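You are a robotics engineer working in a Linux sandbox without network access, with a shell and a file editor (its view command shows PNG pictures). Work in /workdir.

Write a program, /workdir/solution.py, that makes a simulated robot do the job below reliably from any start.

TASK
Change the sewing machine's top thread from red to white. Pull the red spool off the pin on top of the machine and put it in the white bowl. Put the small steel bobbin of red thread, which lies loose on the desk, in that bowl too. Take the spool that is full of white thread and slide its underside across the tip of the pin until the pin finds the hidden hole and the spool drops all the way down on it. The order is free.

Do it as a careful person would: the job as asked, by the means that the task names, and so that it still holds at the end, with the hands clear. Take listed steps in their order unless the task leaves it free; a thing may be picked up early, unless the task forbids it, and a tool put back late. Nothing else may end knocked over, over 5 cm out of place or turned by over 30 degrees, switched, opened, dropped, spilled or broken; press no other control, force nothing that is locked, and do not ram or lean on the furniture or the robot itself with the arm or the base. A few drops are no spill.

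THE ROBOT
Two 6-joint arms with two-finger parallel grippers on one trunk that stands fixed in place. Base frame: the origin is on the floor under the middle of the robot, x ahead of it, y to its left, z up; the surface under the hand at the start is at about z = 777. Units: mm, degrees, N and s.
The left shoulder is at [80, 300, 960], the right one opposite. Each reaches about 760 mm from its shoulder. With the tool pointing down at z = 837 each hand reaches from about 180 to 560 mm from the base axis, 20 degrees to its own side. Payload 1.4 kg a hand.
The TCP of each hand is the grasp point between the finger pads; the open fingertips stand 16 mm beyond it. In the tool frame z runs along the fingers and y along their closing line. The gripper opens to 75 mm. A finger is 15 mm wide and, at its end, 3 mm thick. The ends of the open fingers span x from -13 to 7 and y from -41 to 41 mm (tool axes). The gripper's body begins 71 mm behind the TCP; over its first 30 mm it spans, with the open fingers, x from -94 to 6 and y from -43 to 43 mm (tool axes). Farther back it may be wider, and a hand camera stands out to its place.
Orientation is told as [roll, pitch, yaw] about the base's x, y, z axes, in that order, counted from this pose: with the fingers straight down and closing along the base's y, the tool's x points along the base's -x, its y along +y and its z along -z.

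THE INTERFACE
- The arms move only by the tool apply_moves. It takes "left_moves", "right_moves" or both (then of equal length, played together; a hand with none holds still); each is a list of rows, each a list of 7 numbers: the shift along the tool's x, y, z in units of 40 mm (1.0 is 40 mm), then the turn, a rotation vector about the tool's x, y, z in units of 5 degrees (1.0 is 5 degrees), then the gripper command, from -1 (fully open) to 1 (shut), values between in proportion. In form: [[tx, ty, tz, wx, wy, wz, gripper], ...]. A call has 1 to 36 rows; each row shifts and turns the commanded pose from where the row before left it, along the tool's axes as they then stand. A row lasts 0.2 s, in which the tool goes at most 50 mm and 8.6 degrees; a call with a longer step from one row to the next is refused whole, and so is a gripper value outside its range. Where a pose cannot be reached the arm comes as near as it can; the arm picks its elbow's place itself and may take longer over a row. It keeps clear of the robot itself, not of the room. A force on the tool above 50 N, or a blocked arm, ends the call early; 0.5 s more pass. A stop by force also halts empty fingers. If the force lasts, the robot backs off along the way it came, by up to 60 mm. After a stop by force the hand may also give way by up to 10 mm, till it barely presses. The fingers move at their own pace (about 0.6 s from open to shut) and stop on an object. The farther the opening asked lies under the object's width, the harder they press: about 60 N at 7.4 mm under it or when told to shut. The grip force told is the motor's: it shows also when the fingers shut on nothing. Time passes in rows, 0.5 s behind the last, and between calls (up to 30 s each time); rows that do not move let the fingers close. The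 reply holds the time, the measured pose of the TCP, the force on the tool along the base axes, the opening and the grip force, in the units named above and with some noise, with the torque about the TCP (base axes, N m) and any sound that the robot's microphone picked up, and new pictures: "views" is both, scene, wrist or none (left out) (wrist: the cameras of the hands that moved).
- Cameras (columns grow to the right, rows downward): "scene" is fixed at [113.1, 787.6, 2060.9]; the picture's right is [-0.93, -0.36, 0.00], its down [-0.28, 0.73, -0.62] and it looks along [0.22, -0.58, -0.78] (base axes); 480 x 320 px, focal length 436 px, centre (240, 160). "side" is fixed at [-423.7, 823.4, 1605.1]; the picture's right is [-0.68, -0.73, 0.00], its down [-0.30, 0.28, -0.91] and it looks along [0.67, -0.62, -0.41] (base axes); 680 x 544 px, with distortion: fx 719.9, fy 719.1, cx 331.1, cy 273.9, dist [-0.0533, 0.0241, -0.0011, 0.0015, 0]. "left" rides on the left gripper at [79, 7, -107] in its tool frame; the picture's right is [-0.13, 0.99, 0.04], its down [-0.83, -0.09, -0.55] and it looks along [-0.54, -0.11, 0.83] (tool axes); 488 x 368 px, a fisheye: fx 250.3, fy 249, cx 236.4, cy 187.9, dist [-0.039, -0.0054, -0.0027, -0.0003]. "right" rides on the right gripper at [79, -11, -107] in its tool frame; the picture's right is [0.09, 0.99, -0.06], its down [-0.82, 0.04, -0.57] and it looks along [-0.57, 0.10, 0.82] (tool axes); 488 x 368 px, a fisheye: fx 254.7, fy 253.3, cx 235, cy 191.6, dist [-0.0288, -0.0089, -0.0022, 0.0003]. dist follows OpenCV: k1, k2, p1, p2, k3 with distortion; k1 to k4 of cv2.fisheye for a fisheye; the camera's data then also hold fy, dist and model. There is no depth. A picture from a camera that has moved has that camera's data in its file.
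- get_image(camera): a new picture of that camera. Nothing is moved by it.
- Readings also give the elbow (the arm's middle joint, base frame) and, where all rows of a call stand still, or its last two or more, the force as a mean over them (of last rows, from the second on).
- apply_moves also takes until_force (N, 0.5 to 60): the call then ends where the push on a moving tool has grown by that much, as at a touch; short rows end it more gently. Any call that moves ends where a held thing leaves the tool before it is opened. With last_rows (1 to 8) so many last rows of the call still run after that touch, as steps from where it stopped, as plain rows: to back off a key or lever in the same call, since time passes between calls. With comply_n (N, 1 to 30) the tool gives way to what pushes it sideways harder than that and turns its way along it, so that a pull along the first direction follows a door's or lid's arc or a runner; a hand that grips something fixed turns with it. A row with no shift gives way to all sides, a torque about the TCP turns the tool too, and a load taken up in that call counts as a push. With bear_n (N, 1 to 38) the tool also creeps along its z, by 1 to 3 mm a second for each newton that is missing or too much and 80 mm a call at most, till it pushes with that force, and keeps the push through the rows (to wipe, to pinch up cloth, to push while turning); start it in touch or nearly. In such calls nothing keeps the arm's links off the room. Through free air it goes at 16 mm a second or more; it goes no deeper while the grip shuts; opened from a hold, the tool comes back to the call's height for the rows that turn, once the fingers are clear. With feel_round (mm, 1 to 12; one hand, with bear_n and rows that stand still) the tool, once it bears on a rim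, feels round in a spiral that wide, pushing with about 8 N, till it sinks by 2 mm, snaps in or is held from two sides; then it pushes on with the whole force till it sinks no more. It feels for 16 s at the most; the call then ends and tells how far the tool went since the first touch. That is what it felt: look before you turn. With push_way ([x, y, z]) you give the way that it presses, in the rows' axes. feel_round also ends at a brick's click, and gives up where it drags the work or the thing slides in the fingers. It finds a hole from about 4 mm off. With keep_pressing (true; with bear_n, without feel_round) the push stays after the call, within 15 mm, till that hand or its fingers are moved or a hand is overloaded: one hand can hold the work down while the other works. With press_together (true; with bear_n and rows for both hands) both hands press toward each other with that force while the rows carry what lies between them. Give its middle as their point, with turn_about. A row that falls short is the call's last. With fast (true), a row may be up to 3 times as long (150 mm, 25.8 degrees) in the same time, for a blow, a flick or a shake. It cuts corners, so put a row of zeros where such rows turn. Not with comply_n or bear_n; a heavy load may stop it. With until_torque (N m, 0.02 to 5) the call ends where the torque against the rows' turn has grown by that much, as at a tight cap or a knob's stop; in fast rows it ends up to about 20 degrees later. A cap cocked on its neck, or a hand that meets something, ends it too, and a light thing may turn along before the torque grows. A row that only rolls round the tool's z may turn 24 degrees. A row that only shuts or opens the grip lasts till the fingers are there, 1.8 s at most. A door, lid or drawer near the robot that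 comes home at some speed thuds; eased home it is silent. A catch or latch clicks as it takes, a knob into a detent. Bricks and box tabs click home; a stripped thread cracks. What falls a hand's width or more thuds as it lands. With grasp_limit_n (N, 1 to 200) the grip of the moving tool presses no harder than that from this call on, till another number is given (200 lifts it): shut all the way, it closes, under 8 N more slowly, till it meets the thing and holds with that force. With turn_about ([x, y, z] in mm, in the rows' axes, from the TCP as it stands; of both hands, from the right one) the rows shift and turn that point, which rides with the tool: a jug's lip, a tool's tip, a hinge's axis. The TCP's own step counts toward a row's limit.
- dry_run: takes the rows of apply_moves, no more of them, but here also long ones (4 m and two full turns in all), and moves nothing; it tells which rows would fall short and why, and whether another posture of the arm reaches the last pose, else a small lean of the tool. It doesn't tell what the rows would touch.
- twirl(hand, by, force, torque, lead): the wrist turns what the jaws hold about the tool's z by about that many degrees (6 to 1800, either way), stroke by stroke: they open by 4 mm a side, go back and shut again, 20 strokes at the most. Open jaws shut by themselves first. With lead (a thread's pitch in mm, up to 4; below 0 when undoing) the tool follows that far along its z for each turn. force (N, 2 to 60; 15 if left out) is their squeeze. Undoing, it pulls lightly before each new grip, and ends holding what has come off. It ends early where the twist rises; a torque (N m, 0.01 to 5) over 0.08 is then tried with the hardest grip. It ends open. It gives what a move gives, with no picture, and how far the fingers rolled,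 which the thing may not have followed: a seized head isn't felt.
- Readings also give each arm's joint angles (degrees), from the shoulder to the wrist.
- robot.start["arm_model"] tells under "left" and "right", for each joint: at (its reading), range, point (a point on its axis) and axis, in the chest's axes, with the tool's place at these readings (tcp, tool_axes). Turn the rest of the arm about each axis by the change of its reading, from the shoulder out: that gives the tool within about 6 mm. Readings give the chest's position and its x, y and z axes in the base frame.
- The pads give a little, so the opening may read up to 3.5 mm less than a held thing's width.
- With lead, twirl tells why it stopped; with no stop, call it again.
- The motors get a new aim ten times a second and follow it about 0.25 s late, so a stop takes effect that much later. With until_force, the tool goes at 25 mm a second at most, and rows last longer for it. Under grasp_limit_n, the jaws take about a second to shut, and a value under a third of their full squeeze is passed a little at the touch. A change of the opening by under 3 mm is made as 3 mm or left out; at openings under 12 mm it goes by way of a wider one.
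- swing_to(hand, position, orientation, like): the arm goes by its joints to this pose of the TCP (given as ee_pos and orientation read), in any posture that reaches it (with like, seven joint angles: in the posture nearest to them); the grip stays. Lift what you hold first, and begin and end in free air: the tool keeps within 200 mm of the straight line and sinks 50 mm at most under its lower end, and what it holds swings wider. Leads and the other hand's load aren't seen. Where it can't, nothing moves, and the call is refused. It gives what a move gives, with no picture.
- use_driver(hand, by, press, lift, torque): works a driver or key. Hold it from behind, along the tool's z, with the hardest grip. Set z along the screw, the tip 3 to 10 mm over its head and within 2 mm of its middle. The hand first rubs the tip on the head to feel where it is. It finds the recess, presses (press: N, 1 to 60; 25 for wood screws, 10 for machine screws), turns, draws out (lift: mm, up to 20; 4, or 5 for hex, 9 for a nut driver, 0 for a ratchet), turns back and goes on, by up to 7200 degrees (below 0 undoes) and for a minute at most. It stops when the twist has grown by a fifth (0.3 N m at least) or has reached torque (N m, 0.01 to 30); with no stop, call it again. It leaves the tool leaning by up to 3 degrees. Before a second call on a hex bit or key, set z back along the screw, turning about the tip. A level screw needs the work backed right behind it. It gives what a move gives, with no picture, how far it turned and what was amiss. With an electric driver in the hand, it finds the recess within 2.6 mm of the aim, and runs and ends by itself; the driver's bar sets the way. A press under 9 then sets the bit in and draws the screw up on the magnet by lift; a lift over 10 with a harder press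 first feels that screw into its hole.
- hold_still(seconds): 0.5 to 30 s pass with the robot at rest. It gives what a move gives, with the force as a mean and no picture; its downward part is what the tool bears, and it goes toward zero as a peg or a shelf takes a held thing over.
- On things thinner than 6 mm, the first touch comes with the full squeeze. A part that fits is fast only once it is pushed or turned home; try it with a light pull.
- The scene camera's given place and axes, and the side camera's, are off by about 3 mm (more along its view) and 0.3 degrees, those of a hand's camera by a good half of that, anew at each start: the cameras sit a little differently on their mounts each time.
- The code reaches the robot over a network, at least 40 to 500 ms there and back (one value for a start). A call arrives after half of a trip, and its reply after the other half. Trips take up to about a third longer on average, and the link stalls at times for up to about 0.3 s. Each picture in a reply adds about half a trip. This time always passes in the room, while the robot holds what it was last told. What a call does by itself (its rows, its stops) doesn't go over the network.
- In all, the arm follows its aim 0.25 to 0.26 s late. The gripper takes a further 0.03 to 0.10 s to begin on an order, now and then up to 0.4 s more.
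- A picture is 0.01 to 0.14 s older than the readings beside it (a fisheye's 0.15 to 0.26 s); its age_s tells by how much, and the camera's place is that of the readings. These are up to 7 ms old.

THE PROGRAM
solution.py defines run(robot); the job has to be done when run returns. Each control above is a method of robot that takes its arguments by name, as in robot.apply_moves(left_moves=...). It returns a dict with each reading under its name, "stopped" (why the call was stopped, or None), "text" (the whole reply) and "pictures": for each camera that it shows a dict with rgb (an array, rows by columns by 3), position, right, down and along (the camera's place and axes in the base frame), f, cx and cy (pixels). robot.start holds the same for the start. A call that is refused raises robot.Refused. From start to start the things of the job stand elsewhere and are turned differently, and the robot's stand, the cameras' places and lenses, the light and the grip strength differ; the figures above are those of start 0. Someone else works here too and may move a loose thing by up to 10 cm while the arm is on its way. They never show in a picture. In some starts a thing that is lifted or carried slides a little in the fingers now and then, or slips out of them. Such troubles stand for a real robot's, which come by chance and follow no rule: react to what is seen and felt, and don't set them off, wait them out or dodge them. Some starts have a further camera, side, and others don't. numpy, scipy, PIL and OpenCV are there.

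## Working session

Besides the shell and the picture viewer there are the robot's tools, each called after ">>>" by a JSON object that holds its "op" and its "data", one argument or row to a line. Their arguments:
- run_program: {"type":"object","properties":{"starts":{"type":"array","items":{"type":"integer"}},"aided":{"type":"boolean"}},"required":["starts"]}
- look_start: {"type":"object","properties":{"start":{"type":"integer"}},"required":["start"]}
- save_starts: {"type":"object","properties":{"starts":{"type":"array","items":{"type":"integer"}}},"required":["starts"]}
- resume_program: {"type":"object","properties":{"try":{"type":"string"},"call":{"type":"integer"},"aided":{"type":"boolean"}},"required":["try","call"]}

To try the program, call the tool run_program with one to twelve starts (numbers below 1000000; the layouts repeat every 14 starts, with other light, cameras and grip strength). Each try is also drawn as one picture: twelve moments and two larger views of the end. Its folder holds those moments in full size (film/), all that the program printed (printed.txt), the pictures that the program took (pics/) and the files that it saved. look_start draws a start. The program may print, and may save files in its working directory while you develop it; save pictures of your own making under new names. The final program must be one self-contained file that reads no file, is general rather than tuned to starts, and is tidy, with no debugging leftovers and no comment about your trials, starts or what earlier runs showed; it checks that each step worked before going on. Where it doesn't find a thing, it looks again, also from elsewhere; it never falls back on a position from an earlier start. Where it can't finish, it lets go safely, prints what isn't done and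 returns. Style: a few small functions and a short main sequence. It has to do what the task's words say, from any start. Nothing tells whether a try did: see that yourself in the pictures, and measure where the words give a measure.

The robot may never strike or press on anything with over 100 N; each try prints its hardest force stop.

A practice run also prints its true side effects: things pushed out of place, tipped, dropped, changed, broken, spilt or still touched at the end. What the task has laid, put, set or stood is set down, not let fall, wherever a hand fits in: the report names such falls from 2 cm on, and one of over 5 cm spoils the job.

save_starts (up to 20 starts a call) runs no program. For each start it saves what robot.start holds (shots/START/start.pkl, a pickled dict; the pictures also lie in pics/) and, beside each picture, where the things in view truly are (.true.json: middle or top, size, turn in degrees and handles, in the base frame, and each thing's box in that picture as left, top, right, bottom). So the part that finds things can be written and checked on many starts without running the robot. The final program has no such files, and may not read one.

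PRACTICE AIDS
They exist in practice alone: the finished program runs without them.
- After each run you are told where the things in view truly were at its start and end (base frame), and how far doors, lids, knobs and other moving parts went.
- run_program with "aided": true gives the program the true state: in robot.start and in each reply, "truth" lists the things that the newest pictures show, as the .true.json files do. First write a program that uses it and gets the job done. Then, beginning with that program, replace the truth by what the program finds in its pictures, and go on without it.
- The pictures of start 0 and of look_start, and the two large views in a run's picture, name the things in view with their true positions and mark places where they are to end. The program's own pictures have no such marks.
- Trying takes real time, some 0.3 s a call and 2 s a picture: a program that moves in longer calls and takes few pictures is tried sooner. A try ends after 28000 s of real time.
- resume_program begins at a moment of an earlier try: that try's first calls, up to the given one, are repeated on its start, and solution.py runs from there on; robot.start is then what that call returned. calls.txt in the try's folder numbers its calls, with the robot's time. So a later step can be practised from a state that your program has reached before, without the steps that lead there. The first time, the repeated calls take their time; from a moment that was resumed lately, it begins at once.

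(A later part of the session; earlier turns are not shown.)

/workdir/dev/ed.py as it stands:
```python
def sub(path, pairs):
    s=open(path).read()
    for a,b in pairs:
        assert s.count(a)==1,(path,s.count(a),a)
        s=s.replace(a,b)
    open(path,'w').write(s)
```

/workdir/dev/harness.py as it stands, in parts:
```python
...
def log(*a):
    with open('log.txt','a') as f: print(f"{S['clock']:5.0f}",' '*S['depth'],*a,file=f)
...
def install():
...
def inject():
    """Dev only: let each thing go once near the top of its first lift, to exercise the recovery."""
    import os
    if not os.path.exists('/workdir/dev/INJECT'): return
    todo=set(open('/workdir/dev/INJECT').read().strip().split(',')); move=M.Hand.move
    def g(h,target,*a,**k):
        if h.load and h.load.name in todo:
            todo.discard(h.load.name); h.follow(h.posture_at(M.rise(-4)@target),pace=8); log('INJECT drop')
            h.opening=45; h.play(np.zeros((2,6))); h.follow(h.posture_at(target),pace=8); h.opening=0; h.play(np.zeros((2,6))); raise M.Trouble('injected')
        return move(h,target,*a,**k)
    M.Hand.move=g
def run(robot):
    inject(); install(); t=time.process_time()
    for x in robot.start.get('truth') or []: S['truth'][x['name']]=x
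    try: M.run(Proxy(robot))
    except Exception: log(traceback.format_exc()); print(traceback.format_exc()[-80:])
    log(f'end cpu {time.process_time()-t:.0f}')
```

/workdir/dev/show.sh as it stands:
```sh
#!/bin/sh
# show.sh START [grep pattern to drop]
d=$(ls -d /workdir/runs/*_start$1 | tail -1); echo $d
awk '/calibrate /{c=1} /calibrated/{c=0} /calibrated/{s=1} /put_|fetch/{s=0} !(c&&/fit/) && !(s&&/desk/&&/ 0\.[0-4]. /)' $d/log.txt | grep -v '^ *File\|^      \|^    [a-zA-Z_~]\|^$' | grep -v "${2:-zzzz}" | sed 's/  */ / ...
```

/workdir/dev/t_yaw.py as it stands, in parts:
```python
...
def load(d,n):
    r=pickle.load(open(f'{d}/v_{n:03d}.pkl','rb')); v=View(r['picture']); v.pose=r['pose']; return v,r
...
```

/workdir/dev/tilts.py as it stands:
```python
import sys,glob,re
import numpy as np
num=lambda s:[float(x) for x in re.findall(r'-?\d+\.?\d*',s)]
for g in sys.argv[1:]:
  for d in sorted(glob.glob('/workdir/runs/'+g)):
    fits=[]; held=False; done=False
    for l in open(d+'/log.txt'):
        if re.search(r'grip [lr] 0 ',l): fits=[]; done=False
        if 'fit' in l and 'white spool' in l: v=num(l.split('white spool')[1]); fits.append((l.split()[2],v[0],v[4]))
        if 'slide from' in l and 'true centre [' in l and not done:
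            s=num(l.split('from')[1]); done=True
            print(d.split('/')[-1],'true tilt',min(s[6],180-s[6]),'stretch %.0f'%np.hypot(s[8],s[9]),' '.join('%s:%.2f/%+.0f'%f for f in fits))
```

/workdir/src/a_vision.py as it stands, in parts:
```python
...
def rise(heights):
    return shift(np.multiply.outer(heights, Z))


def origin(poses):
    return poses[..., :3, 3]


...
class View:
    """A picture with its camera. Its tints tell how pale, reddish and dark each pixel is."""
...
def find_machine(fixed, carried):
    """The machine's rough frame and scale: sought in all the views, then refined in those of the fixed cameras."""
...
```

>>> {"op": "run_program", "data": {
  "starts": [58,59,60,61,62,63,64,66],
  "aided": true
}}

```text
start 58: the program ran to its end; ended at 301 s after 184 calls; force stops 0; side effects: none; picture: runs/030_start58/film.png
truly, at the start (base frame, mm): red thread spool middle [703.0, -447.0, 1141.0], turned -45.0 degrees; button bowl middle [349.0, -537.0, 830.0], turned -115.0 degrees; red bobbin middle [556.0, -231.0, 814.0], turned -22.0 degrees; white thread spool middle [641.0, -202.0, 835.0], turned -68.0 degrees; spool pin top [703.0, -447.0, 1114.0], turned -45.0 degrees; speed slider middle [640.0, -355.0, 857.0], slid to 0.0 (shut 0.0, open 43.0); stitch length dial middle [631.0, -387.0, 953.0], turned to -20.0 degrees (shut -60.0, open 60.0); stitch pattern dial middle [631.0, -387.0, 1036.0], turned to -35.0 degrees (shut -35.0, open 35.0); hand wheel middle [628.0, -507.0, 1053.0], turned to 0.0 degrees (shut 0.0, open 360.0); sewing machine middle [785.0, -347.0, 988.0], turned -135.0 degrees
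truly, at the end (base frame, mm): red thread spool middle [343.0, -531.0, 836.0], turned -94.0 degrees; button bowl middle [348.0, -537.0, 830.0], turned -115.0 degrees; red bobbin middle [363.0, -552.0, 822.0], turned -68.0 degrees; white thread spool middle [703.0, -447.0, 1141.0], turned -50.0 degrees; spool pin top [703.0, -447.0, 1114.0], turned -45.0 degrees; stitch pattern dial middle [631.0, -387.0, 1036.0], turned to -35.0 degrees (shut -35.0, open 35.0); hand wheel middle [628.0, -507.0, 1053.0], turned to -0.0 degrees (shut 0.0, open 360.0); stitch length dial middle [631.0, -387.0, 953.0], turned to -20.0 degrees (shut -60.0, open 60.0); speed slider middle [640.0, -355.0, 857.0], slid to 0.0 (shut 0.0, open 43.0); sewing machine power switch middle [612.0, -471.0, 840.0], slid to 0.0 (shut 0.0, open 11.0); sewing machine middle [785.0, -347.0, 988.0], turned -135.0 degrees
truly, parts that move: speed slider slides from 0 (shut) to 43 (open) mm: 0 at the start, 0 to 0 on the way, 0 at the end; stitch length dial turns from -60 (shut) to 60 (open) degrees: -20 at the start, -20 to -20 on the way, -20 at the end; stitch pattern dial turns from -35 (shut) to 35 (open) degrees: -35 at the start, -35 to -35 on the way, -35 at the end; hand wheel turns from 0 (shut) to 360 (open) degrees: 0 at the start, 0 to 0 on the way, -0 at the end; sewing machine power switch slides from 0 (shut) to 11 (open) mm: 0 at the start, 0 to 0 on the way, 0 at the end; presser foot lever turns from 0 (shut) to 38 (open) degrees: 38 at the start, 38 to 38 on the way, 38 at the end; reverse button slides from 0 (shut) to 3 (open) mm: -0 at the start, -0 to -0 on the way, -0 at the end; start button slides from 0 (shut) to 3 (open) mm: -0 at the start, -0 to -0 on the way, -0 at the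 end

start 59: the program ran to its end; ended at 320 s after 163 calls; force stops 0; side effects: none; picture: runs/030_start59/film.png
truly, at the start (base frame, mm): red thread spool middle [530.0, -67.0, 988.0], turned -5.0 degrees; button bowl middle [399.0, -346.0, 719.0], turned -14.0 degrees; red bobbin middle [322.0, -146.0, 705.0], turned 58.0 degrees; white thread spool middle [356.0, 50.0, 723.0], turned -52.0 degrees; spool pin top [530.0, -67.0, 965.0], turned -5.0 degrees; reverse button middle [488.0, 177.0, 895.0], slid to -0.0 (shut 0.0, open 3.0); start button middle [488.0, 177.0, 858.0], slid to -0.0 (shut 0.0, open 3.0); hand wheel middle [513.0, -148.0, 912.0], turned to 0.0 degrees (shut 0.0, open 360.0); bobbin cover middle [480.0, 175.0, 768.0], slid to 0.0 (shut 0.0, open 30.0); soft tape measure middle [303.0, 290.0, 700.0], its own corners [[247.0, -405.0, 700.0], [374.0, 983.0, 700.0], [359.0, 984.0, 700.0], [232.0, -404.0, 700.0]], 100% lying open; needle bar middle [546.0, 168.0, 829.0], slid to 0.1 (shut 0.0, open 26.0); blue test strip middle [443.0, 399.0, 700.0], its own corners [[368.0, 357.0, 700.0], [516.0, 357.0, 700.0], [518.0, 440.0, 700.0], [369.0, 440.0, 700.0]], 100% lying open; presser foot middle [558.0, 168.0, 798.0], slid to 7.4 (shut 0.0, open 7.0); stitch pattern dial middle [449.0, -66.0, 897.0], turned to -35.0 degrees (shut -35.0, open 35.0); sewing machine power switch middle [483.0, -133.0, 728.0], slid to 0.0 (shut 0.0, open 9.0); stitch length dial middle [449.0, -66.0, 825.0], turned to -20.0 degrees (shut -60.0, open 60.0)
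truly, at the end (base frame, mm): red thread spool middle [397.0, -348.0, 718.0], turned -103.0 degrees; button bowl middle [399.0, -346.0, 719.0], turned -14.0 degrees; red bobbin middle [404.0, -326.0, 712.0], turned 5.0 degrees; white thread spool middle [529.0, -67.0, 988.0], turned -34.0 degrees; spool pin top [530.0, -67.0, 965.0], turned -5.0 degrees; reverse button middle [488.0, 177.0, 895.0], slid to -0.0 (shut 0.0, open 3.0); hand wheel middle [513.0, -148.0, 912.0], turned to -0.0 degrees (shut 0.0, open 360.0); start button middle [488.0, 177.0, 858.0], slid to -0.0 (shut 0.0, open 3.0); stitch pattern dial middle [449.0, -66.0, 897.0], turned to -35.0 degrees (shut -35.0, open 35.0); needle bar middle [546.0, 168.0, 829.0], slid to 0.1 (shut 0.0, open 26.0); bobbin cover middle [480.0, 175.0, 768.0], slid to 0.0 (shut 0.0, open 30.0); presser foot middle [558.0, 168.0, 798.0], slid to 7.4 (shut 0.0, open 7.0); stitch length dial middle [449.0, -66.0, 825.0], turned to -20.0 degrees (shut -60.0, open 60.0); blue test strip middle [443.0, 399.0, 700.0], its own corners [[368.0, 357.0, 700.0], [516.0, 357.0, 700.0], [518.0, 440.0, 700.0], [369.0, 440.0, 700.0]], 100% lying open
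truly, parts that move: reverse button slides from 0 (shut) to 3 (open) mm: -0 at the start, -0 to -0 on the way, -0 at the end; start button slides from 0 (shut) to 3 (open) mm: -0 at the start, -0 to -0 on the way, -0 at the end; hand wheel turns from 0 (shut) to 360 (open) degrees: 0 at the start, 0 to 0 on the way, -0 at the end; bobbin cover slides from 0 (shut) to 30 (open) mm: 0 at the start, 0 to 0 on the way, 0 at the end; needle bar slides from 0 (shut) to 26 (open) mm: 0.1 at the start, 0.1 to 0.1 on the way, 0.1 at the end; presser foot slides from 0 (shut) to 7 (open) mm: 7.4 at the start, 7.4 to 7.4 on the way, 7.4 at the end; stitch pattern dial turns from -35 (shut) to 35 (open) degrees: -35 at the start, -35 to -35 on the way, -35 at the end; sewing machine power switch slides from 0 (shut) to 9 (open) mm: 0 at the start, 0 to 0 on the way, 0 at the end

start 60: the program ran to its end; ended at 445 s after 235 calls; force stops 0; side effects: none; picture: runs/030_start60/film.png
truly, at the start (base frame, mm): red thread spool middle [546.0, -567.0, 1135.0], turned -47.0 degrees; button bowl middle [239.0, -714.0, 825.0], turned 89.0 degrees; red bobbin middle [365.0, -557.0, 809.0], turned 43.0 degrees; white thread spool middle [563.0, -311.0, 829.0], turned 86.0 degrees; spool pin top [546.0, -567.0, 1108.0], turned -47.0 degrees; speed slider middle [487.0, -473.0, 851.0], slid to 0.0 (shut 0.0, open 43.0); stitch length dial middle [477.0, -504.0, 947.0], turned to -20.0 degrees (shut -60.0, open 60.0); stitch pattern dial middle [477.0, -504.0, 1030.0], turned to -35.0 degrees (shut -35.0, open 35.0); bobbin cover middle [688.0, -318.0, 881.0], slid to 0.0 (shut 0.0, open 34.0); sewing machine middle [632.0, -470.0, 982.0], turned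 -137.0 degrees; sewing machine power switch middle [455.0, -588.0, 835.0], slid to 0.0 (shut 0.0, open 11.0); start button middle [696.0, -323.0, 985.0], slid to -0.0 (shut 0.0, open 3.0); soft tape measure middle [622.0, -84.0, 803.0], its own corners [[43.0, -644.0, 803.0], [1212.0, 463.0, 803.0], [1200.0, 475.0, 803.0], [31.0, -631.0, 803.0]], 100% lying open; reverse button middle [696.0, -323.0, 1028.0], slid to -0.0 (shut 0.0, open 3.0); presser foot lever middle [694.0, -441.0, 988.0], turned to 38.0 degrees (shut 0.0, open 38.0); needle bar middle [740.0, -375.0, 951.0], slid to 0.1 (shut 0.0, open 30.0)
truly, at the end (base frame, mm): red thread spool middle [236.0, -707.0, 830.0], turned -122.0 degrees; button bowl middle [239.0, -714.0, 825.0], turned 89.0 degrees; red bobbin middle [250.0, -736.0, 816.0], turned 24.0 degrees; white thread spool middle [546.0, -567.0, 1135.0], turned 38.0 degrees; spool pin top [546.0, -567.0, 1108.0], turned -47.0 degrees; stitch pattern dial middle [477.0, -504.0, 1030.0], turned to -35.0 degrees (shut -35.0, open 35.0); stitch length dial middle [477.0, -504.0, 947.0], turned to -20.0 degrees (shut -60.0, open 60.0); hand wheel middle [470.0, -624.0, 1047.0], turned to -0.0 degrees (shut 0.0, open 360.0); sewing machine middle [632.0, -470.0, 982.0], turned -137.0 degrees; speed slider middle [487.0, -473.0, 851.0], slid to 0.0 (shut 0.0, open 43.0); reverse button middle [696.0, -323.0, 1028.0], slid to -0.0 (shut 0.0, open 3.0); start button middle [696.0, -323.0, 985.0], slid to -0.0 (shut 0.0, open 3.0); sewing machine power switch middle [455.0, -588.0, 835.0], slid to 0.0 (shut 0.0, open 11.0); bobbin cover middle [688.0, -318.0, 881.0], slid to 0.0 (shut 0.0, open 34.0); needle bar middle [740.0, -375.0, 951.0],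 slid to 0.1 (shut 0.0, open 30.0); presser foot middle [750.0, -384.0, 916.0], slid to 8.6 (shut 0.0, open 9.0)
truly, parts that move: speed slider slides from 0 (shut) to 43 (open) mm: 0 at the start, 0 to 0 on the way, 0 at the end; stitch length dial turns from -60 (shut) to 60 (open) degrees: -20 at the start, -20 to -20 on the way, -20 at the end; stitch pattern dial turns from -35 (shut) to 35 (open) degrees: -35 at the start, -35 to -35 on the way, -35 at the end; bobbin cover slides from 0 (shut) to 34 (open) mm: 0 at the start, 0 to 0 on the way, 0 at the end; sewing machine power switch slides from 0 (shut) to 11 (open) mm: 0 at the start, 0 to 0 on the way, 0 at the end; start button slides from 0 (shut) to 3 (open) mm: -0 at the start, -0 to -0 on the way, -0 at the end; reverse button slides from 0 (shut) to 3 (open) mm: -0 at the start, -0 to -0 on the way, -0 at the end; presser foot lever turns from 0 (shut) to 38 (open) degrees: 38 at the start, 38 to 38 on the way, 38 at the end

start 61: the program ran to its end; ended at 356 s after 158 calls; force stops 0; side effects: none; picture: runs/030_start61/film.png
truly, at the start (base frame, mm): red thread spool middle [561.0, -21.0, 987.0], turned -2.0 degrees; button bowl middle [396.0, -207.0, 715.0], turned -105.0 degrees; red bobbin middle [357.0, -55.0, 701.0], turned -166.0 degrees; white thread spool middle [381.0, 259.0, 719.0], turned -131.0 degrees; spool pin top [561.0, -21.0, 963.0], turned -2.0 degrees; reverse button middle [503.0, 222.0, 893.0], slid to -0.0 (shut 0.0, open 3.0); start button middle [503.0, 222.0, 855.0], slid to -0.0 (shut 0.0, open 3.0); bobbin cover middle [495.0, 220.0, 764.0], slid to 0.0 (shut 0.0, open 30.0); needle bar middle [561.0, 217.0, 826.0], slid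 to 0.1 (shut 0.0, open 26.0); soft tape measure middle [309.0, 324.0, 696.0], its own corners [[298.0, -380.0, 696.0], [335.0, 1028.0, 696.0], [320.0, 1028.0, 696.0], [283.0, -380.0, 696.0]], 100% lying open; presser foot middle [573.0, 218.0, 795.0], slid to 7.5 (shut 0.0, open 8.0); blue test strip middle [443.0, 444.0, 696.0], its own corners [[370.0, 396.0, 696.0], [519.0, 406.0, 696.0], [516.0, 490.0, 696.0], [366.0, 480.0, 696.0]], 100% lying open; hand wheel middle [549.0, -104.0, 910.0], turned to 0.0 degrees (shut 0.0, open 360.0); sewing machine middle [554.0, 92.0, 853.0], turned -92.0 degrees; stitch pattern dial middle [479.0, -25.0, 895.0], turned to -35.0 degrees (shut -35.0, open 35.0); sewing machine power switch middle [518.0, -90.0, 724.0], slid to 0.0 (shut 0.0, open 9.0)
truly, at the end (base frame, mm): red thread spool middle [392.0, -216.0, 720.0], turned -32.0 degrees; button bowl middle [396.0, -207.0, 715.0], turned -105.0 degrees; red bobbin middle [417.0, -203.0, 708.0], turned 159.0 degrees; white thread spool middle [560.0, -21.0, 987.0], turned -150.0 degrees; spool pin top [561.0, -21.0, 963.0], turned -2.0 degrees; reverse button middle [503.0, 222.0, 893.0], slid to -0.0 (shut 0.0, open 3.0); start button middle [503.0, 222.0, 855.0], slid to -0.0 (shut 0.0, open 3.0); hand wheel middle [549.0, -104.0, 910.0], turned to -0.0 degrees (shut 0.0, open 360.0); bobbin cover middle [495.0, 220.0, 764.0], slid to 0.0 (shut 0.0, open 30.0); stitch pattern dial middle [479.0, -25.0, 895.0], turned to -35.0 degrees (shut -35.0, open 35.0); presser foot middle [573.0, 218.0, 795.0], slid to 7.5 (shut 0.0, open 8.0)
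truly, parts that move: reverse button slides from 0 (shut) to 3 (open) mm: -0 at the start, -0 to -0 on the way, -0 at the end; start button slides from 0 (shut) to 3 (open) mm: -0 at the start, -0 to -0 on the way, -0 at the end; bobbin cover slides from 0 (shut) to 30 (open) mm: 0 at the start, 0 to 0 on the way, 0 at the end; needle bar slides from 0 (shut) to 26 (open) mm: 0.1 at the start, 0.1 to 0.1 on the way, 0.1 at the end; presser foot slides from 0 (shut) to 8 (open) mm: 7.5 at the start, 7.5 to 7.5 on the way, 7.5 at the end; hand wheel turns from 0 (shut) to 360 (open) degrees: 0 at the start, 0 to 0 on the way, -0 at the end; stitch pattern dial turns from -35 (shut) to 35 (open) degrees: -35 at the start, -35 to -35 on the way, -35 at the end; sewing machine power switch slides from 0 (shut) to 9 (open) mm: 0 at the start, 0 to 0 on the way, 0 at the end

start 62: the program ran to its end; ended at 306 s after 165 calls; force stops 0; side effects: none; picture: runs/030_start62/film.png
truly, at the start (base frame, mm): red thread spool middle [610.0, -522.0, 1129.0], turned -46.0 degrees; button bowl middle [316.0, -663.0, 820.0], turned -52.0 degrees; red bobbin middle [453.0, -457.0, 804.0], turned 88.0 degrees; white thread spool middle [535.0, -276.0, 825.0], turned -42.0 degrees; spool pin top [610.0, -522.0, 1102.0], turned -46.0 degrees; speed slider middle [550.0, -429.0, 846.0], slid to 0.0 (shut 0.0, open 43.0); stitch length dial middle [540.0, -460.0, 942.0], turned to -20.0 degrees (shut -60.0, open 60.0); stitch pattern dial middle [540.0, -460.0, 1025.0], turned to -35.0 degrees (shut -35.0, open 35.0); sewing machine power switch middle [519.0, -544.0, 830.0], slid to 0.0 (shut 0.0, open 11.0); sewing machine middle [695.0, -426.0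, 977.0], turned -136.0 degrees; hand wheel middle [534.0, -580.0, 1042.0], turned to 0.0 degrees (shut 0.0, open 360.0); bobbin cover middle [750.0, -274.0, 876.0], slid to 0.0 (shut 0.0, open 34.0); start button middle [757.0, -280.0, 980.0], slid to -0.0 (shut 0.0, open 3.0); presser foot lever middle [756.0, -397.0, 983.0], turned to 38.0 degrees (shut 0.0, open 38.0); reverse button middle [757.0, -280.0, 1022.0], slid to -0.0 (shut 0.0, open 3.0); soft tape measure middle [683.0, -42.0, 799.0], its own corners [[109.0, -601.0, 799.0], [1268.0, 505.0, 799.0], [1256.0, 518.0, 799.0], [98.0, -589.0, 799.0]], 100% lying open
truly, at the end (base frame, mm): red thread spool middle [321.0, -657.0, 826.0], turned -135.0 degrees; button bowl middle [316.0, -663.0, 820.0], turned -52.0 degrees; red bobbin middle [324.0, -685.0, 812.0], turned 48.0 degrees; white thread spool middle [609.0, -521.0, 1129.0], turned -54.0 degrees; spool pin top [610.0, -522.0, 1102.0], turned -46.0 degrees; stitch pattern dial middle [540.0, -460.0, 1025.0], turned to -35.0 degrees (shut -35.0, open 35.0); stitch length dial middle [540.0, -460.0, 942.0], turned to -20.0 degrees (shut -60.0, open 60.0); hand wheel middle [534.0, -580.0, 1042.0], turned to 0.0 degrees (shut 0.0, open 360.0); speed slider middle [550.0, -429.0, 846.0], slid to 0.0 (shut 0.0, open 43.0); sewing machine middle [695.0, -426.0, 977.0], turned -136.0 degrees; sewing machine power switch middle [519.0, -544.0, 830.0], slid to 0.0 (shut 0.0, open 11.0); reverse button middle [757.0, -280.0, 1022.0], slid to -0.0 (shut 0.0, open 3.0); presser foot lever middle [756.0, -397.0, 983.0], turned to 38.0 degrees (shut 0.0, open 38.0); start button middle [757.0, -280.0, 980.0], slid to -0.0 (shut 0.0, open 3.0)
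truly, parts that move: speed slider slides from 0 (shut) to 43 (open) mm: 0 at the start, 0 to 0 on the way, 0 at the end; stitch length dial turns from -60 (shut) to 60 (open) degrees: -20 at the start, -20 to -20 on the way, -20 at the end; stitch pattern dial turns from -35 (shut) to 35 (open) degrees: -35 at the start, -35 to -35 on the way, -35 at the end; sewing machine power switch slides from 0 (shut) to 11 (open) mm: 0 at the start, 0 to 0 on the way, 0 at the end; hand wheel turns from 0 (shut) to 360 (open) degrees: 0 at the start, 0 to 0 on the way, 0 at the end; bobbin cover slides from 0 (shut) to 34 (open) mm: 0 at the start, 0 to 0 on the way, 0 at the end; start button slides from 0 (shut) to 3 (open) mm: -0 at the start, -0 to -0 on the way, -0 at the end; presser foot lever turns from 0 (shut) to 38 (open) degrees: 38 at the start, 38 to 38 on the way, 38 at the end

start 63: the program ran to its end; ended at 367 s after 160 calls; force stops 0; side effects: none; picture: runs/030_start63/film.png
truly, at the start (base frame, mm): red thread spool middle [614.0, 80.0, 1007.0], turned 2.0 degrees; button bowl middle [505.0, -96.0, 734.0], turned -135.0 degrees; red bobbin middle [466.0, 145.0, 720.0], turned 66.0 degrees; white thread spool middle [436.0, 219.0, 738.0], turned -157.0 degrees; spool pin top [614.0, 80.0, 984.0], turned 2.0 degrees; start button middle [540.0, 320.0, 875.0], slid to -0.0 (shut 0.0, open 3.0); bobbin cover middle [532.0, 318.0, 784.0], slid to 0.0 (shut 0.0, open 30.0); needle bar middle [599.0, 319.0, 846.0], slid to 0.1 (shut 0.0, open 26.0); soft tape measure middle [339.0, 410.0, 715.0], its own corners [[372.0, -297.0, 715.0], [321.0, 1117.0, 715.0], [306.0, 1117.0, 715.0], [357.0, -298.0, 715.0]], 100% lying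 open; presser foot middle [611.0, 321.0, 814.0], slid to 7.5 (shut 0.0, open 8.0); sewing machine middle [600.0, 193.0, 873.0], turned -88.0 degrees; stitch pattern dial middle [532.0, 70.0, 915.0], turned to -35.0 degrees (shut -35.0, open 35.0); stitch length dial middle [532.0, 70.0, 842.0], turned to -20.0 degrees (shut -60.0, open 60.0); speed slider middle [517.0, 95.0, 757.0], slid to 0.0 (shut 0.0, open 38.0); blue test strip middle [466.0, 538.0, 715.0], its own corners [[396.0, 486.0, 715.0], [545.0, 505.0, 715.0], [536.0, 589.0, 715.0], [386.0, 570.0, 715.0]], 100% lying open; hand wheel middle [607.0, -4.0, 930.0], turned to 0.0 degrees (shut 0.0, open 360.0)
truly, at the end (base frame, mm): red thread spool middle [499.0, -100.0, 739.0], turned -31.0 degrees; button bowl middle [505.0, -96.0, 734.0], turned -135.0 degrees; red bobbin middle [524.0, -87.0, 727.0], turned 43.0 degrees; white thread spool middle [614.0, 81.0, 1007.0], turned -134.0 degrees; spool pin top [614.0, 80.0, 984.0], turned 2.0 degrees; reverse button middle [540.0, 320.0, 913.0], slid to -0.0 (shut 0.0, open 3.0); start button middle [540.0, 320.0, 875.0], slid to -0.0 (shut 0.0, open 3.0); presser foot lever middle [617.0, 250.0, 878.0], turned to 38.0 degrees (shut 0.0, open 38.0); needle bar middle [599.0, 319.0, 846.0], slid to 0.1 (shut 0.0, open 26.0); bobbin cover middle [532.0, 318.0, 784.0], slid to 0.0 (shut 0.0, open 30.0); stitch pattern dial middle [532.0, 70.0, 915.0], turned to -35.0 degrees (shut -35.0, open 35.0); presser foot middle [611.0, 321.0, 814.0], slid to 7.5 (shut 0.0, open 8.0); sewing machine middle [600.0, 193.0, 873.0], turned -88.0 degrees; soft tape measure middle [339.0, 410.0, 715.0], its own corners [[372.0, -297.0, 715.0], [321.0, 1117.0, 715.0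], [306.0, 1117.0, 715.0], [357.0, -298.0, 715.0]], 100% lying open; stitch length dial middle [532.0, 70.0, 842.0], turned to -20.0 degrees (shut -60.0, open 60.0)
truly, parts that move: start button slides from 0 (shut) to 3 (open) mm: -0 at the start, -0 to -0 on the way, -0 at the end; bobbin cover slides from 0 (shut) to 30 (open) mm: 0 at the start, 0 to 0 on the way, 0 at the end; needle bar slides from 0 (shut) to 26 (open) mm: 0.1 at the start, 0.1 to 0.1 on the way, 0.1 at the end; presser foot slides from 0 (shut) to 8 (open) mm: 7.5 at the start, 7.5 to 7.5 on the way, 7.5 at the end; stitch pattern dial turns from -35 (shut) to 35 (open) degrees: -35 at the start, -35 to -35 on the way, -35 at the end; stitch length dial turns from -60 (shut) to 60 (open) degrees: -20 at the start, -20 to -20 on the way, -20 at the end; speed slider slides from 0 (shut) to 38 (open) mm: 0 at the start, 0 to 0 on the way, 0 at the end; hand wheel turns from 0 (shut) to 360 (open) degrees: 0 at the start, 0 to 0 on the way, 0 at the end

start 64: the program ran to its end; ended at 341 s after 159 calls; force stops 0; side effects: none; picture: runs/030_start64/film.png
truly, at the start (base frame, mm): red thread spool middle [568.0, 15.0, 1022.0], turned -2.0 degrees; button bowl middle [423.0, -224.0, 744.0], turned 62.0 degrees; red bobbin middle [359.0, 157.0, 730.0], turned 86.0 degrees; white thread spool middle [430.0, 315.0, 748.0], turned -9.0 degrees; spool pin top [568.0, 15.0, 998.0], turned -2.0 degrees; start button middle [513.0, 264.0, 887.0], slid to -0.0 (shut 0.0, open 3.0); reverse button middle [513.0, 264.0, 926.0], slid to -0.0 (shut 0.0, open 3.0); bobbin cover middle [505.0, 263.0, 794.0], slid to 0.0 (shut 0.0, open 31.0); needle bar middle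 [573.0, 259.0, 857.0], slid to 0.1 (shut 0.0, open 27.0); soft tape measure middle [316.0, 371.0, 725.0], its own corners [[294.0, -348.0, 725.0], [353.0, 1090.0, 725.0], [338.0, 1090.0, 725.0], [279.0, -347.0, 725.0]], 100% lying open; presser foot middle [585.0, 259.0, 826.0], slid to 7.7 (shut 0.0, open 8.0); sewing machine middle [564.0, 131.0, 885.0], turned -92.0 degrees; blue test strip middle [455.0, 492.0, 725.0], its own corners [[379.0, 444.0, 725.0], [532.0, 452.0, 725.0], [530.0, 537.0, 725.0], [377.0, 530.0, 725.0]], 100% lying open; hand wheel middle [555.0, -69.0, 943.0], turned to 0.0 degrees (shut 0.0, open 360.0); speed slider middle [472.0, 38.0, 768.0], slid to 0.0 (shut 0.0, open 38.0); stitch length dial middle [485.0, 12.0, 854.0], turned to -20.0 degrees (shut -60.0, open 60.0)
truly, at the end (base frame, mm): red thread spool middle [426.0, -214.0, 743.0], turned -106.0 degrees; button bowl middle [423.0, -224.0, 744.0], turned 62.0 degrees; red bobbin middle [436.0, -242.0, 737.0], turned 50.0 degrees; white thread spool middle [569.0, 14.0, 1022.0], turned -36.0 degrees; spool pin top [568.0, 15.0, 998.0], turned -2.0 degrees; reverse button middle [513.0, 264.0, 926.0], slid to -0.0 (shut 0.0, open 3.0); start button middle [513.0, 264.0, 887.0], slid to -0.0 (shut 0.0, open 3.0); needle bar middle [573.0, 259.0, 857.0], slid to 0.1 (shut 0.0, open 27.0); bobbin cover middle [505.0, 263.0, 794.0], slid to 0.0 (shut 0.0, open 31.0); presser foot middle [585.0, 259.0, 826.0], slid to 7.7 (shut 0.0, open 8.0); hand wheel middle [555.0, -69.0, 943.0], turned to -0.0 degrees (shut 0.0, open 360.0); sewing machine middle [564.0, 131.0, 885.0], turned -92.0 degrees; stitch pattern dial middle [485.0, 12.0, 928.0], turned to -35.0 degrees (shut -35.0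, open 35.0); soft tape measure middle [316.0, 371.0, 725.0], its own corners [[294.0, -348.0, 725.0], [353.0, 1090.0, 725.0], [338.0, 1090.0, 725.0], [279.0, -347.0, 725.0]], 100% lying open
truly, parts that move: start button slides from 0 (shut) to 3 (open) mm: -0 at the start, -0 to -0 on the way, -0 at the end; reverse button slides from 0 (shut) to 3 (open) mm: -0 at the start, -0 to -0 on the way, -0 at the end; bobbin cover slides from 0 (shut) to 31 (open) mm: 0 at the start, 0 to 0 on the way, 0 at the end; needle bar slides from 0 (shut) to 27 (open) mm: 0.1 at the start, 0.1 to 0.1 on the way, 0.1 at the end; presser foot slides from 0 (shut) to 8 (open) mm: 7.7 at the start, 7.7 to 7.7 on the way, 7.7 at the end; hand wheel turns from 0 (shut) to 360 (open) degrees: 0 at the start, 0 to 0 on the way, -0 at the end; speed slider slides from 0 (shut) to 38 (open) mm: 0 at the start, 0 to 0 on the way, 0 at the end; stitch length dial turns from -60 (shut) to 60 (open) degrees: -20 at the start, -20 to -20 on the way, -20 at the end

start 66: the program ran to its end; ended at 322 s after 154 calls; force stops 0; side effects: none; picture: runs/030_start66/film.png
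truly, at the start (base frame, mm): red thread spool middle [545.0, 16.0, 980.0], turned -5.0 degrees; button bowl middle [436.0, -128.0, 710.0], turned -15.0 degrees; red bobbin middle [386.0, -5.0, 696.0], turned -155.0 degrees; white thread spool middle [346.0, 265.0, 714.0], turned -156.0 degrees; spool pin top [545.0, 16.0, 956.0], turned -5.0 degrees; reverse button middle [500.0, 260.0, 886.0], slid to -0.0 (shut 0.0, open 3.0); start button middle [500.0, 260.0, 849.0], slid to -0.0 (shut 0.0, open 3.0); bobbin cover middle [492.0, 259.0, 758.0], slid to 0.0 (shut 0.0, open 30.0); presser foot middle [570.0, 252.0, 789.0], slid to 7.5 (shut 0.0, open 7.0); soft tape measure middle [314.0, 371.0, 691.0], its own corners [[265.0, -326.0, 691.0], [377.0, 1068.0, 691.0], [362.0, 1069.0, 691.0], [250.0, -325.0, 691.0]], 100% lying open; sewing machine middle [545.0, 128.0, 847.0], turned -95.0 degrees; hand wheel middle [529.0, -66.0, 903.0], turned to 0.0 degrees (shut 0.0, open 360.0); blue test strip middle [453.0, 483.0, 691.0], its own corners [[378.0, 440.0, 691.0], [527.0, 441.0, 691.0], [527.0, 525.0, 691.0], [378.0, 523.0, 691.0]], 100% lying open; stitch pattern dial middle [464.0, 16.0, 888.0], turned to -35.0 degrees (shut -35.0, open 35.0); stitch length dial middle [464.0, 16.0, 816.0], turned to -20.0 degrees (shut -60.0, open 60.0); speed slider middle [452.0, 42.0, 733.0], slid to 0.0 (shut 0.0, open 37.0)
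truly, at the end (base frame, mm): red thread spool middle [431.0, -133.0, 715.0], turned -33.0 degrees; button bowl middle [436.0, -128.0, 710.0], turned -15.0 degrees; red bobbin middle [456.0, -121.0, 702.0], turned -171.0 degrees; white thread spool middle [545.0, 17.0, 980.0], turned 178.0 degrees; spool pin top [545.0, 16.0, 956.0], turned -5.0 degrees; reverse button middle [500.0, 260.0, 886.0], slid to -0.0 (shut 0.0, open 3.0); start button middle [500.0, 260.0, 849.0], slid to -0.0 (shut 0.0, open 3.0); hand wheel middle [529.0, -66.0, 903.0], turned to -0.0 degrees (shut 0.0, open 360.0); bobbin cover middle [492.0, 259.0, 758.0], slid to 0.0 (shut 0.0, open 30.0); sewing machine middle [545.0, 128.0, 847.0], turned -95.0 degrees; stitch pattern dial middle [464.0, 16.0, 888.0], turned to -35.0 degrees (shut -35.0, open 35.0)
truly, parts that move: reverse button slides from 0 (shut) to 3 (open) mm: -0 at the start, -0 to -0 on the way, -0 at the end; start button slides from 0 (shut) to 3 (open) mm: -0 at the start, -0 to -0 on the way, -0 at the end; bobbin cover slides from 0 (shut) to 30 (open) mm: 0 at the start, 0 to 0 on the way, 0 at the end; presser foot slides from 0 (shut) to 7 (open) mm: 7.5 at the start, 7.5 to 7.5 on the way, 7.5 at the end; hand wheel turns from 0 (shut) to 360 (open) degrees: 0 at the start, 0 to 0 on the way, -0 at the end; stitch pattern dial turns from -35 (shut) to 35 (open) degrees: -35 at the start, -35 to -35 on the way, -35 at the end; stitch length dial turns from -60 (shut) to 60 (open) degrees: -20 at the start, -20 to -20 on the way, -20 at the end; speed slider slides from 0 (shut) to 37 (open) mm: 0 at the start, 0 to 0 on the way, 0 at the end
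```

```bash
cd /workdir && cp dev/main.py keep/main_030.py; python dev/slides.py '030*' | cut -c1-160; python dev/tilts.py '030*'; grep -h 'TROUBLE\|!!' runs/030*/log.txt runs/029*/log.txt | cut -c1-200; for d in runs/029* runs/030*; do tail -3 $d/log.txt | grep fit | awk '{printf "%s %s %s | ", $4,$5,$6}'; echo; done
```

```text
 STUCK 36 6
030s58 T n13 looks 2 pin 0.55 z 6 start -6 land -2 drop 9 truepin 9 lat 0.6 w 10 1 w 7 7 => T -43
030s59 T n 7 looks 5 pin 0.45 z 6 start -7 land -2 drop 3 truepin 2 lat -1.5 w 10 1 w 8 2 => T -43
030s60 F n17 looks 8 pin 0.56 z 2 start -8 land -2 drop 11 truepin 3 lat 5.3
030s60 T n 1 looks 4 pin 0.57 z 8 start -16 land nan drop nan truepin 4 lat -1.0 w 37 5 => F -25
030s60 T n 8 looks 3 pin 0.54 z 1 start -3 land 1 drop 7 truepin 3 lat 0.1 w 10 1 w 7 2 => T -41
030s61 T n 9 looks 4 pin 0.54 z 8 start -7 land -3 drop 4 truepin 5 lat -0.5 w 10 2 w 9 3 => T -46
030s62 T n 1 looks 3 pin 0.55 z 2 start -9 land nan drop nan truepin -1 lat -0.9 w 9 3 w 9 2 => T -43
030s63 T n 1 looks 5 pin 0.50 z 8 start -6 land nan drop nan truepin 0 lat -2.5 w 11 0 w 9 2 => T -40
030s64 T n 1 looks 4 pin 0.46 z 4 start -8 land nan drop nan truepin -3 lat -2.2 w 10 1 w 10 3 => T -45
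030s66 T n 1 looks 5 pin 0.53 z 5 start -7 land nan drop nan truepin 1 lat -0.1 w 10 2 w 9 2 => T -40
030_start58 true tilt 2.0 stretch 496 v31:0.51/+1 v32:0.43/-1
030_start59 true tilt 5.0 stretch 493 v35:0.48/+2 v36:0.34/+1
030_start60 true tilt 4.0 stretch 468 v36:0.46/+1 v37:0.44/-4
030_start61 true tilt 5.0 stretch 492 v34:0.44/+1 v35:0.39/-0
030_start62 true tilt 0.0 stretch 460 v32:0.48/+2 v33:0.40/-0
030_start63 true tilt 5.0 stretch 491 v35:0.42/+1 v36:0.32/+1
030_start64 true tilt 3.0 stretch 482 v36:0.45/+2 v37:0.41/+2
030_start66 true tilt 0.0 stretch 477 v34:0.49/+0 v35:0.41/-0
  277     TROUBLE pick no hand reaches there
white spool 0.40 | pin 0.40 off | 
white spool 0.43 | pin 0.23 off | 
white spool 0.32 | pin 0.24 off | 
white spool 0.41 | pin 0.44 off | 
white spool 0.30 | pin 0.34 off | 
white spool 0.31 | pin 0.41 off | 
white spool 0.33 | pin 0.22 off | 
white spool 0.27 | pin 0.20 off | 
white spool 0.34 | pin 0.31 off | 
white spool 0.38 | pin 0.42 off | 
white spool 0.33 | pin 0.31 off | 
white spool 0.33 | pin 0.39 off | 
white spool 0.30 | pin 0.20 off | 
white spool 0.33 | pin 0.33 off | 
```

```bash
cd /workdir && sh dev/show.sh 60 'goal' 170 | sed -n '/STATE/,$p' | head -26; sh dev/show.sh 58 'goal' 170 | grep -B8 -A5 -m1 wiggle
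```

```text
 308 STATE line_up 143
 310 move r [ 529.6 -564.6 1220.2] tilt 76 hd -28 err [-0.6 1.1 0.1] F [-2.6 2.1 -1.7] gap 26.0
 310 fit v37 white spool 0.44 off [2.8 0.2 1.6] turn -3.9 dist 138
 315 move r [ 527.5 -563.7 1196.2] tilt 72 hd -28 err [-0.3 0.7 -1.6] F [-1.5 1.4 0.6] gap 26.0
 315 fit v38 pin 0.57 off [0.9 1.8 0.5] turn -0.7 dist 148
 317 sway 3.4 went 2.6
 317 fit v39 pin 0.57 off [-1.2 1.6 0. ] turn -0.6 dist 147
 319 sway 3.0 went 0.9
 319 fit v40 pin 0.56 off [-1.9 2.9 -0. ] turn -0.7 dist 148
 321 sway 2.9 went 1.6
 321 fit v41 pin 0.57 off [-2.1 0.3 1.3] turn -0.7 dist 145
 323 sway 1.5 went 0.4
 323 fit v42 pin 0.57 off [-2.3 0.4 1.3] turn -0.7 dist 145
 325 sway 1.6 went 0.4
 325 fit v43 pin 0.57 off [-2.6 1.3 1.3] turn -0.5 dist 146
 327 sway 1.6 went 0.4
 327 fit v44 pin 0.56 off [-2.7 2.9 -0.2] turn -0.5 dist 148
 329 sway 1.6 went 6.4
 329 fit v45 pin 0.56 off [-2.1 1.7 0.7] turn -0.4 dist 146
 331 sway -4.3 went 1.9
 331 slide from [-9.8 3.5 2. ] true centre [-13.2 5.3 81. ] 4 posture [-28.8 298.9 359.6 108.1 -2.2 -0.9]
 357 slid False -4,4,1 -4,4,1 -3,4,1 -3,4,1 -3,4,1 -3,4,1 -2,4,0 -2,4,0 -1,3,0 0,4,0 2,3,0 4,4,0 4,4,0 5,4,0 5,4,0 8,4,0 9,4,0 [-4. 3. 4.3]
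 359 move r [ 546.1 -561.2 1218.2] tilt 78 hd -26 err [-2.2 2.5 0.6] F [-5.5 3.1 -7.1] gap 26.0
 359 STATE line_up 184
 362 move r [ 521.3 -560.6 1219.2] tilt 72 hd -28 err [ 0.1 2.7 -2.6] F [ 1.2 -0.2 0.3] gap 26.0
 362 fit v46 white spool 0.48 off [ 1.1 -0.1 -0.5] turn -1.1 dist 139
 131 move r [ 704.3 -442.5 1178.6] tilt 83 hd -25 err [ 0.5 0.6 -1.4] F [ 1.5 -0.4 1.1] gap 52.5
 131 grip? 0.47 r [ 705.8 -443.2 1147.4] tilt 80 hd -25
 136 move r [ 705.8 -443.2 1147.4] tilt 80 hd -25 err [ 1. -0.1 -3.2] F [-1.9 0.4 -3.3] gap 52.5
 139 grip r 0 gap 26.0 47.4
 142 move r [ 700.5 -442.3 1225.4] tilt 89 hd -25 err [ 3.6 -1.6 -20.4] F [-9.3 0.3 -6.9] gap 26.0
 145 sway 20.0 went 19.5
 146 sway -40.0 went 36.5
 148 sway 20.0 went 15.9
 148 wiggle 36.5 lag 6
 148 fit v20 red spool 0.61 off [4.8 1.1 2. ] turn 0.0 dist 148
 156 move r [ 341.8 -528.4 920.2] tilt 15 hd -40 err [-1.4 1.6 -0.4] F [ 2. -0.1 0.7] gap 26.0
 156 desk v21 bowl 0.81 [ 354.4 -537.7 831.9] tilt 0 hd 8 off [-0.1 -0.4] dz 3.4
 159 move r [ 341.7 -528.8 887. ] tilt 15 hd -40 err [-0.2 0.8 0.4] F [-0.2 -0.1 2.5] gap 26.0
 159 desk v22 bowl 0.80 [ 354.9 -538.2 830.4] tilt 0 hd 15 off [ 0.5 -0.5] dz 1.8
```

```bash
cd /workdir && nproc && cat > dev/t_noside.py <<'E'
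import sys,glob,pickle,re
sys.path.insert(0,'/workdir/dev')
import numpy as np, main as M
from multiprocessing import Pool
num=lambda s:[float(x) for x in re.findall(r'-?\d+\.?\d*',s)]
def one(d):
    P=pickle.load(open(d+'/machine.pkl','rb'))
    l=[l for l in open(d+'/log.txt') if 'machine' in l][0]; t=num(l.split('true')[1])
    V=[M.View(p) for p in P]; fixed,carried=V[:4],V[4:]; out=[]
    for f in (fixed,fixed[::2]):
        fr,s=M.find_machine(f,carried); seat=fr@M.rise(s*M.SEAT_HEIGHT)
        out.append(np.r_[M.origin(seat)-t[:3],np.degrees(np.arctan2(fr[1,0],fr[0,0]))-t[3]])
    return d.split('/')[-1],[p['rgb'].shape[1] for p in P[:2]],P[0]['position'],out
if __name__=='__main__':
    np.set_printoptions(precision=0,suppress=True,linewidth=200)
    for r in Pool(4).imap(one,sorted(d for g in sys.argv[1:] for d in glob.glob('/workdir/runs/'+g))): print(r[0],r[1],np.array(r[2]),*r[3])
E
time python dev/t_noside.py '029*' '030*' '022*' '021*'
```

```text
2
021_start10 [480, 680] [-187.  596. 1894.] [  6.  -7. -17.   6.] [ -5.  -3. -13.   3.]
021_start11 [480, 680] [ -37.  725. 1906.] [-2. -3. -8. -2.] [  4.  -5. -10.  -3.]
021_start5 [480, 680] [-250.  621. 1826.] [-4.  4. -2. -2.] [  2.  -9. -19.   4.]
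021_start6 [480, 680] [  273. -1033.  1819.] [  3.  10. -12.   1.] [ -4.  13. -12.  -4.]
021_start8 [480, 680] [ 396. 1105. 2239.] [ 11. -10. -13.  -1.] [ 10. -13. -18.  -2.]
021_start9 [480, 680] [1351. -227. 2007.] [ -6.   3. -19.  -1.] [-14.  -4. -20.  -3.]
022_start0 [480, 680] [ 113.  788. 2061.] [ 4. -3. -9. -1.] [  3.  -3. -14.  -2.]
022_start15 [480, 680] [ 812.  470. 1652.] [ -2. -10.  -3.  -1.] [ -0. -10.  -3.  -2.]
022_start16 [480, 680] [ 493.  932. 1898.] [-16.  -8.  -6.  -2.] [-17.  -9.  -7.  -2.]
022_start17 [480, 680] [-291. -459. 1525.] [ 7. -2. -7.  1.] [220. 127.  -4.  65.]
022_start23 [480, 680] [1094. -149. 1773.] [-10.   4.  -5.  -1.] [-28.  19. -43.   2.]
022_start26 [480, 680] [ 574.  302. 2179.] [ 1.  2. -7.  0.] [ 1.  2. -7.  0.]
022_start27 [480, 680] [ 626. -686. 1873.] [-5. -3. -5. -2.] [-10.   5. -13.  -1.]
029_start56 [480, 680] [ 425.  300. 1969.] [ -0. -10. -12.  -3.] [  9.  -5. -19.  -2.]
029_start57 [480, 680] [ 670.  653. 1547.] [ 3. -3. -3. -1.] [  7. -12. -21.  -0.]
029_start65 [480, 680] [ 869. -380. 1821.] [ 1.  1. -1. -1.] [-1.  1. -4. -1.]
029_start67 [480, 680] [ -88.  -63. 2160.] [-4.  0. -7. -3.] [-4.  0. -7. -2.]
029_start68 [480, 680] [ 803.  379. 2107.] [ 3. -1. -0. -1.] [-18.   3. -19.  -1.]
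029_start69 [480, 680] [ 544.  538. 1811.] [-1. -0. -5. -1.] [  2.  -4. -11.  -1.]
030_start58 [480, 680] [  254. -1155.  2142.] [ 7.  9. -4.  2.] [ 22.  19. -30.  -6.]
030_start59 [480, 680] [ -95. -436. 1705.] [-0. -4.  1. -1.] [  7.   2. -12.   0.]
030_start60 [480, 680] [  218. -1085.  1859.] [-1.  0. -5. -1.] [  3.   4. -17.  -2.]
030_start61 [480, 680] [ 232.    1. 1835.] [-4.  1. -5. -3.] [ -4.   1. -13.  -1.]
030_start62 [480, 680] [  24. -916. 1861.] [-1. -2. -2. -2.] [ 10.   1. -14.  -0.]
030_start63 [480, 680] [ 797. -594. 1445.] [-1. -7. -1. -1.] [-12.  11. -15.  -4.]
030_start64 [480, 680] [ 522.  931. 1829.] [-1. 12.  2. -2.] [-11.  -6. -22.  -4.]
030_start66 [480, 680] [ 140. -169. 1798.] [ -0.   1. -12.  -1.] [  1.   3. -16.  -1.]
real	9m9.373s
user	17m44.018s
sys	0m0.864s
```

```bash
cd /workdir && python - <<'E'
import sys; sys.path.insert(0,'dev')
from ed import sub
sub('dev/harness.py',[("    inject(); install(); t=time.process_time()\n","    import os\n    if os.path.exists('/workdir/dev/NOSIDE'): robot.start['pictures'].pop('side',None); log('cameras',list(robot.start['pictures']))\n    inject(); install(); t=time.process_time()\n")])
E
touch dev/NOSIDE
```

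```text
(no output)
```

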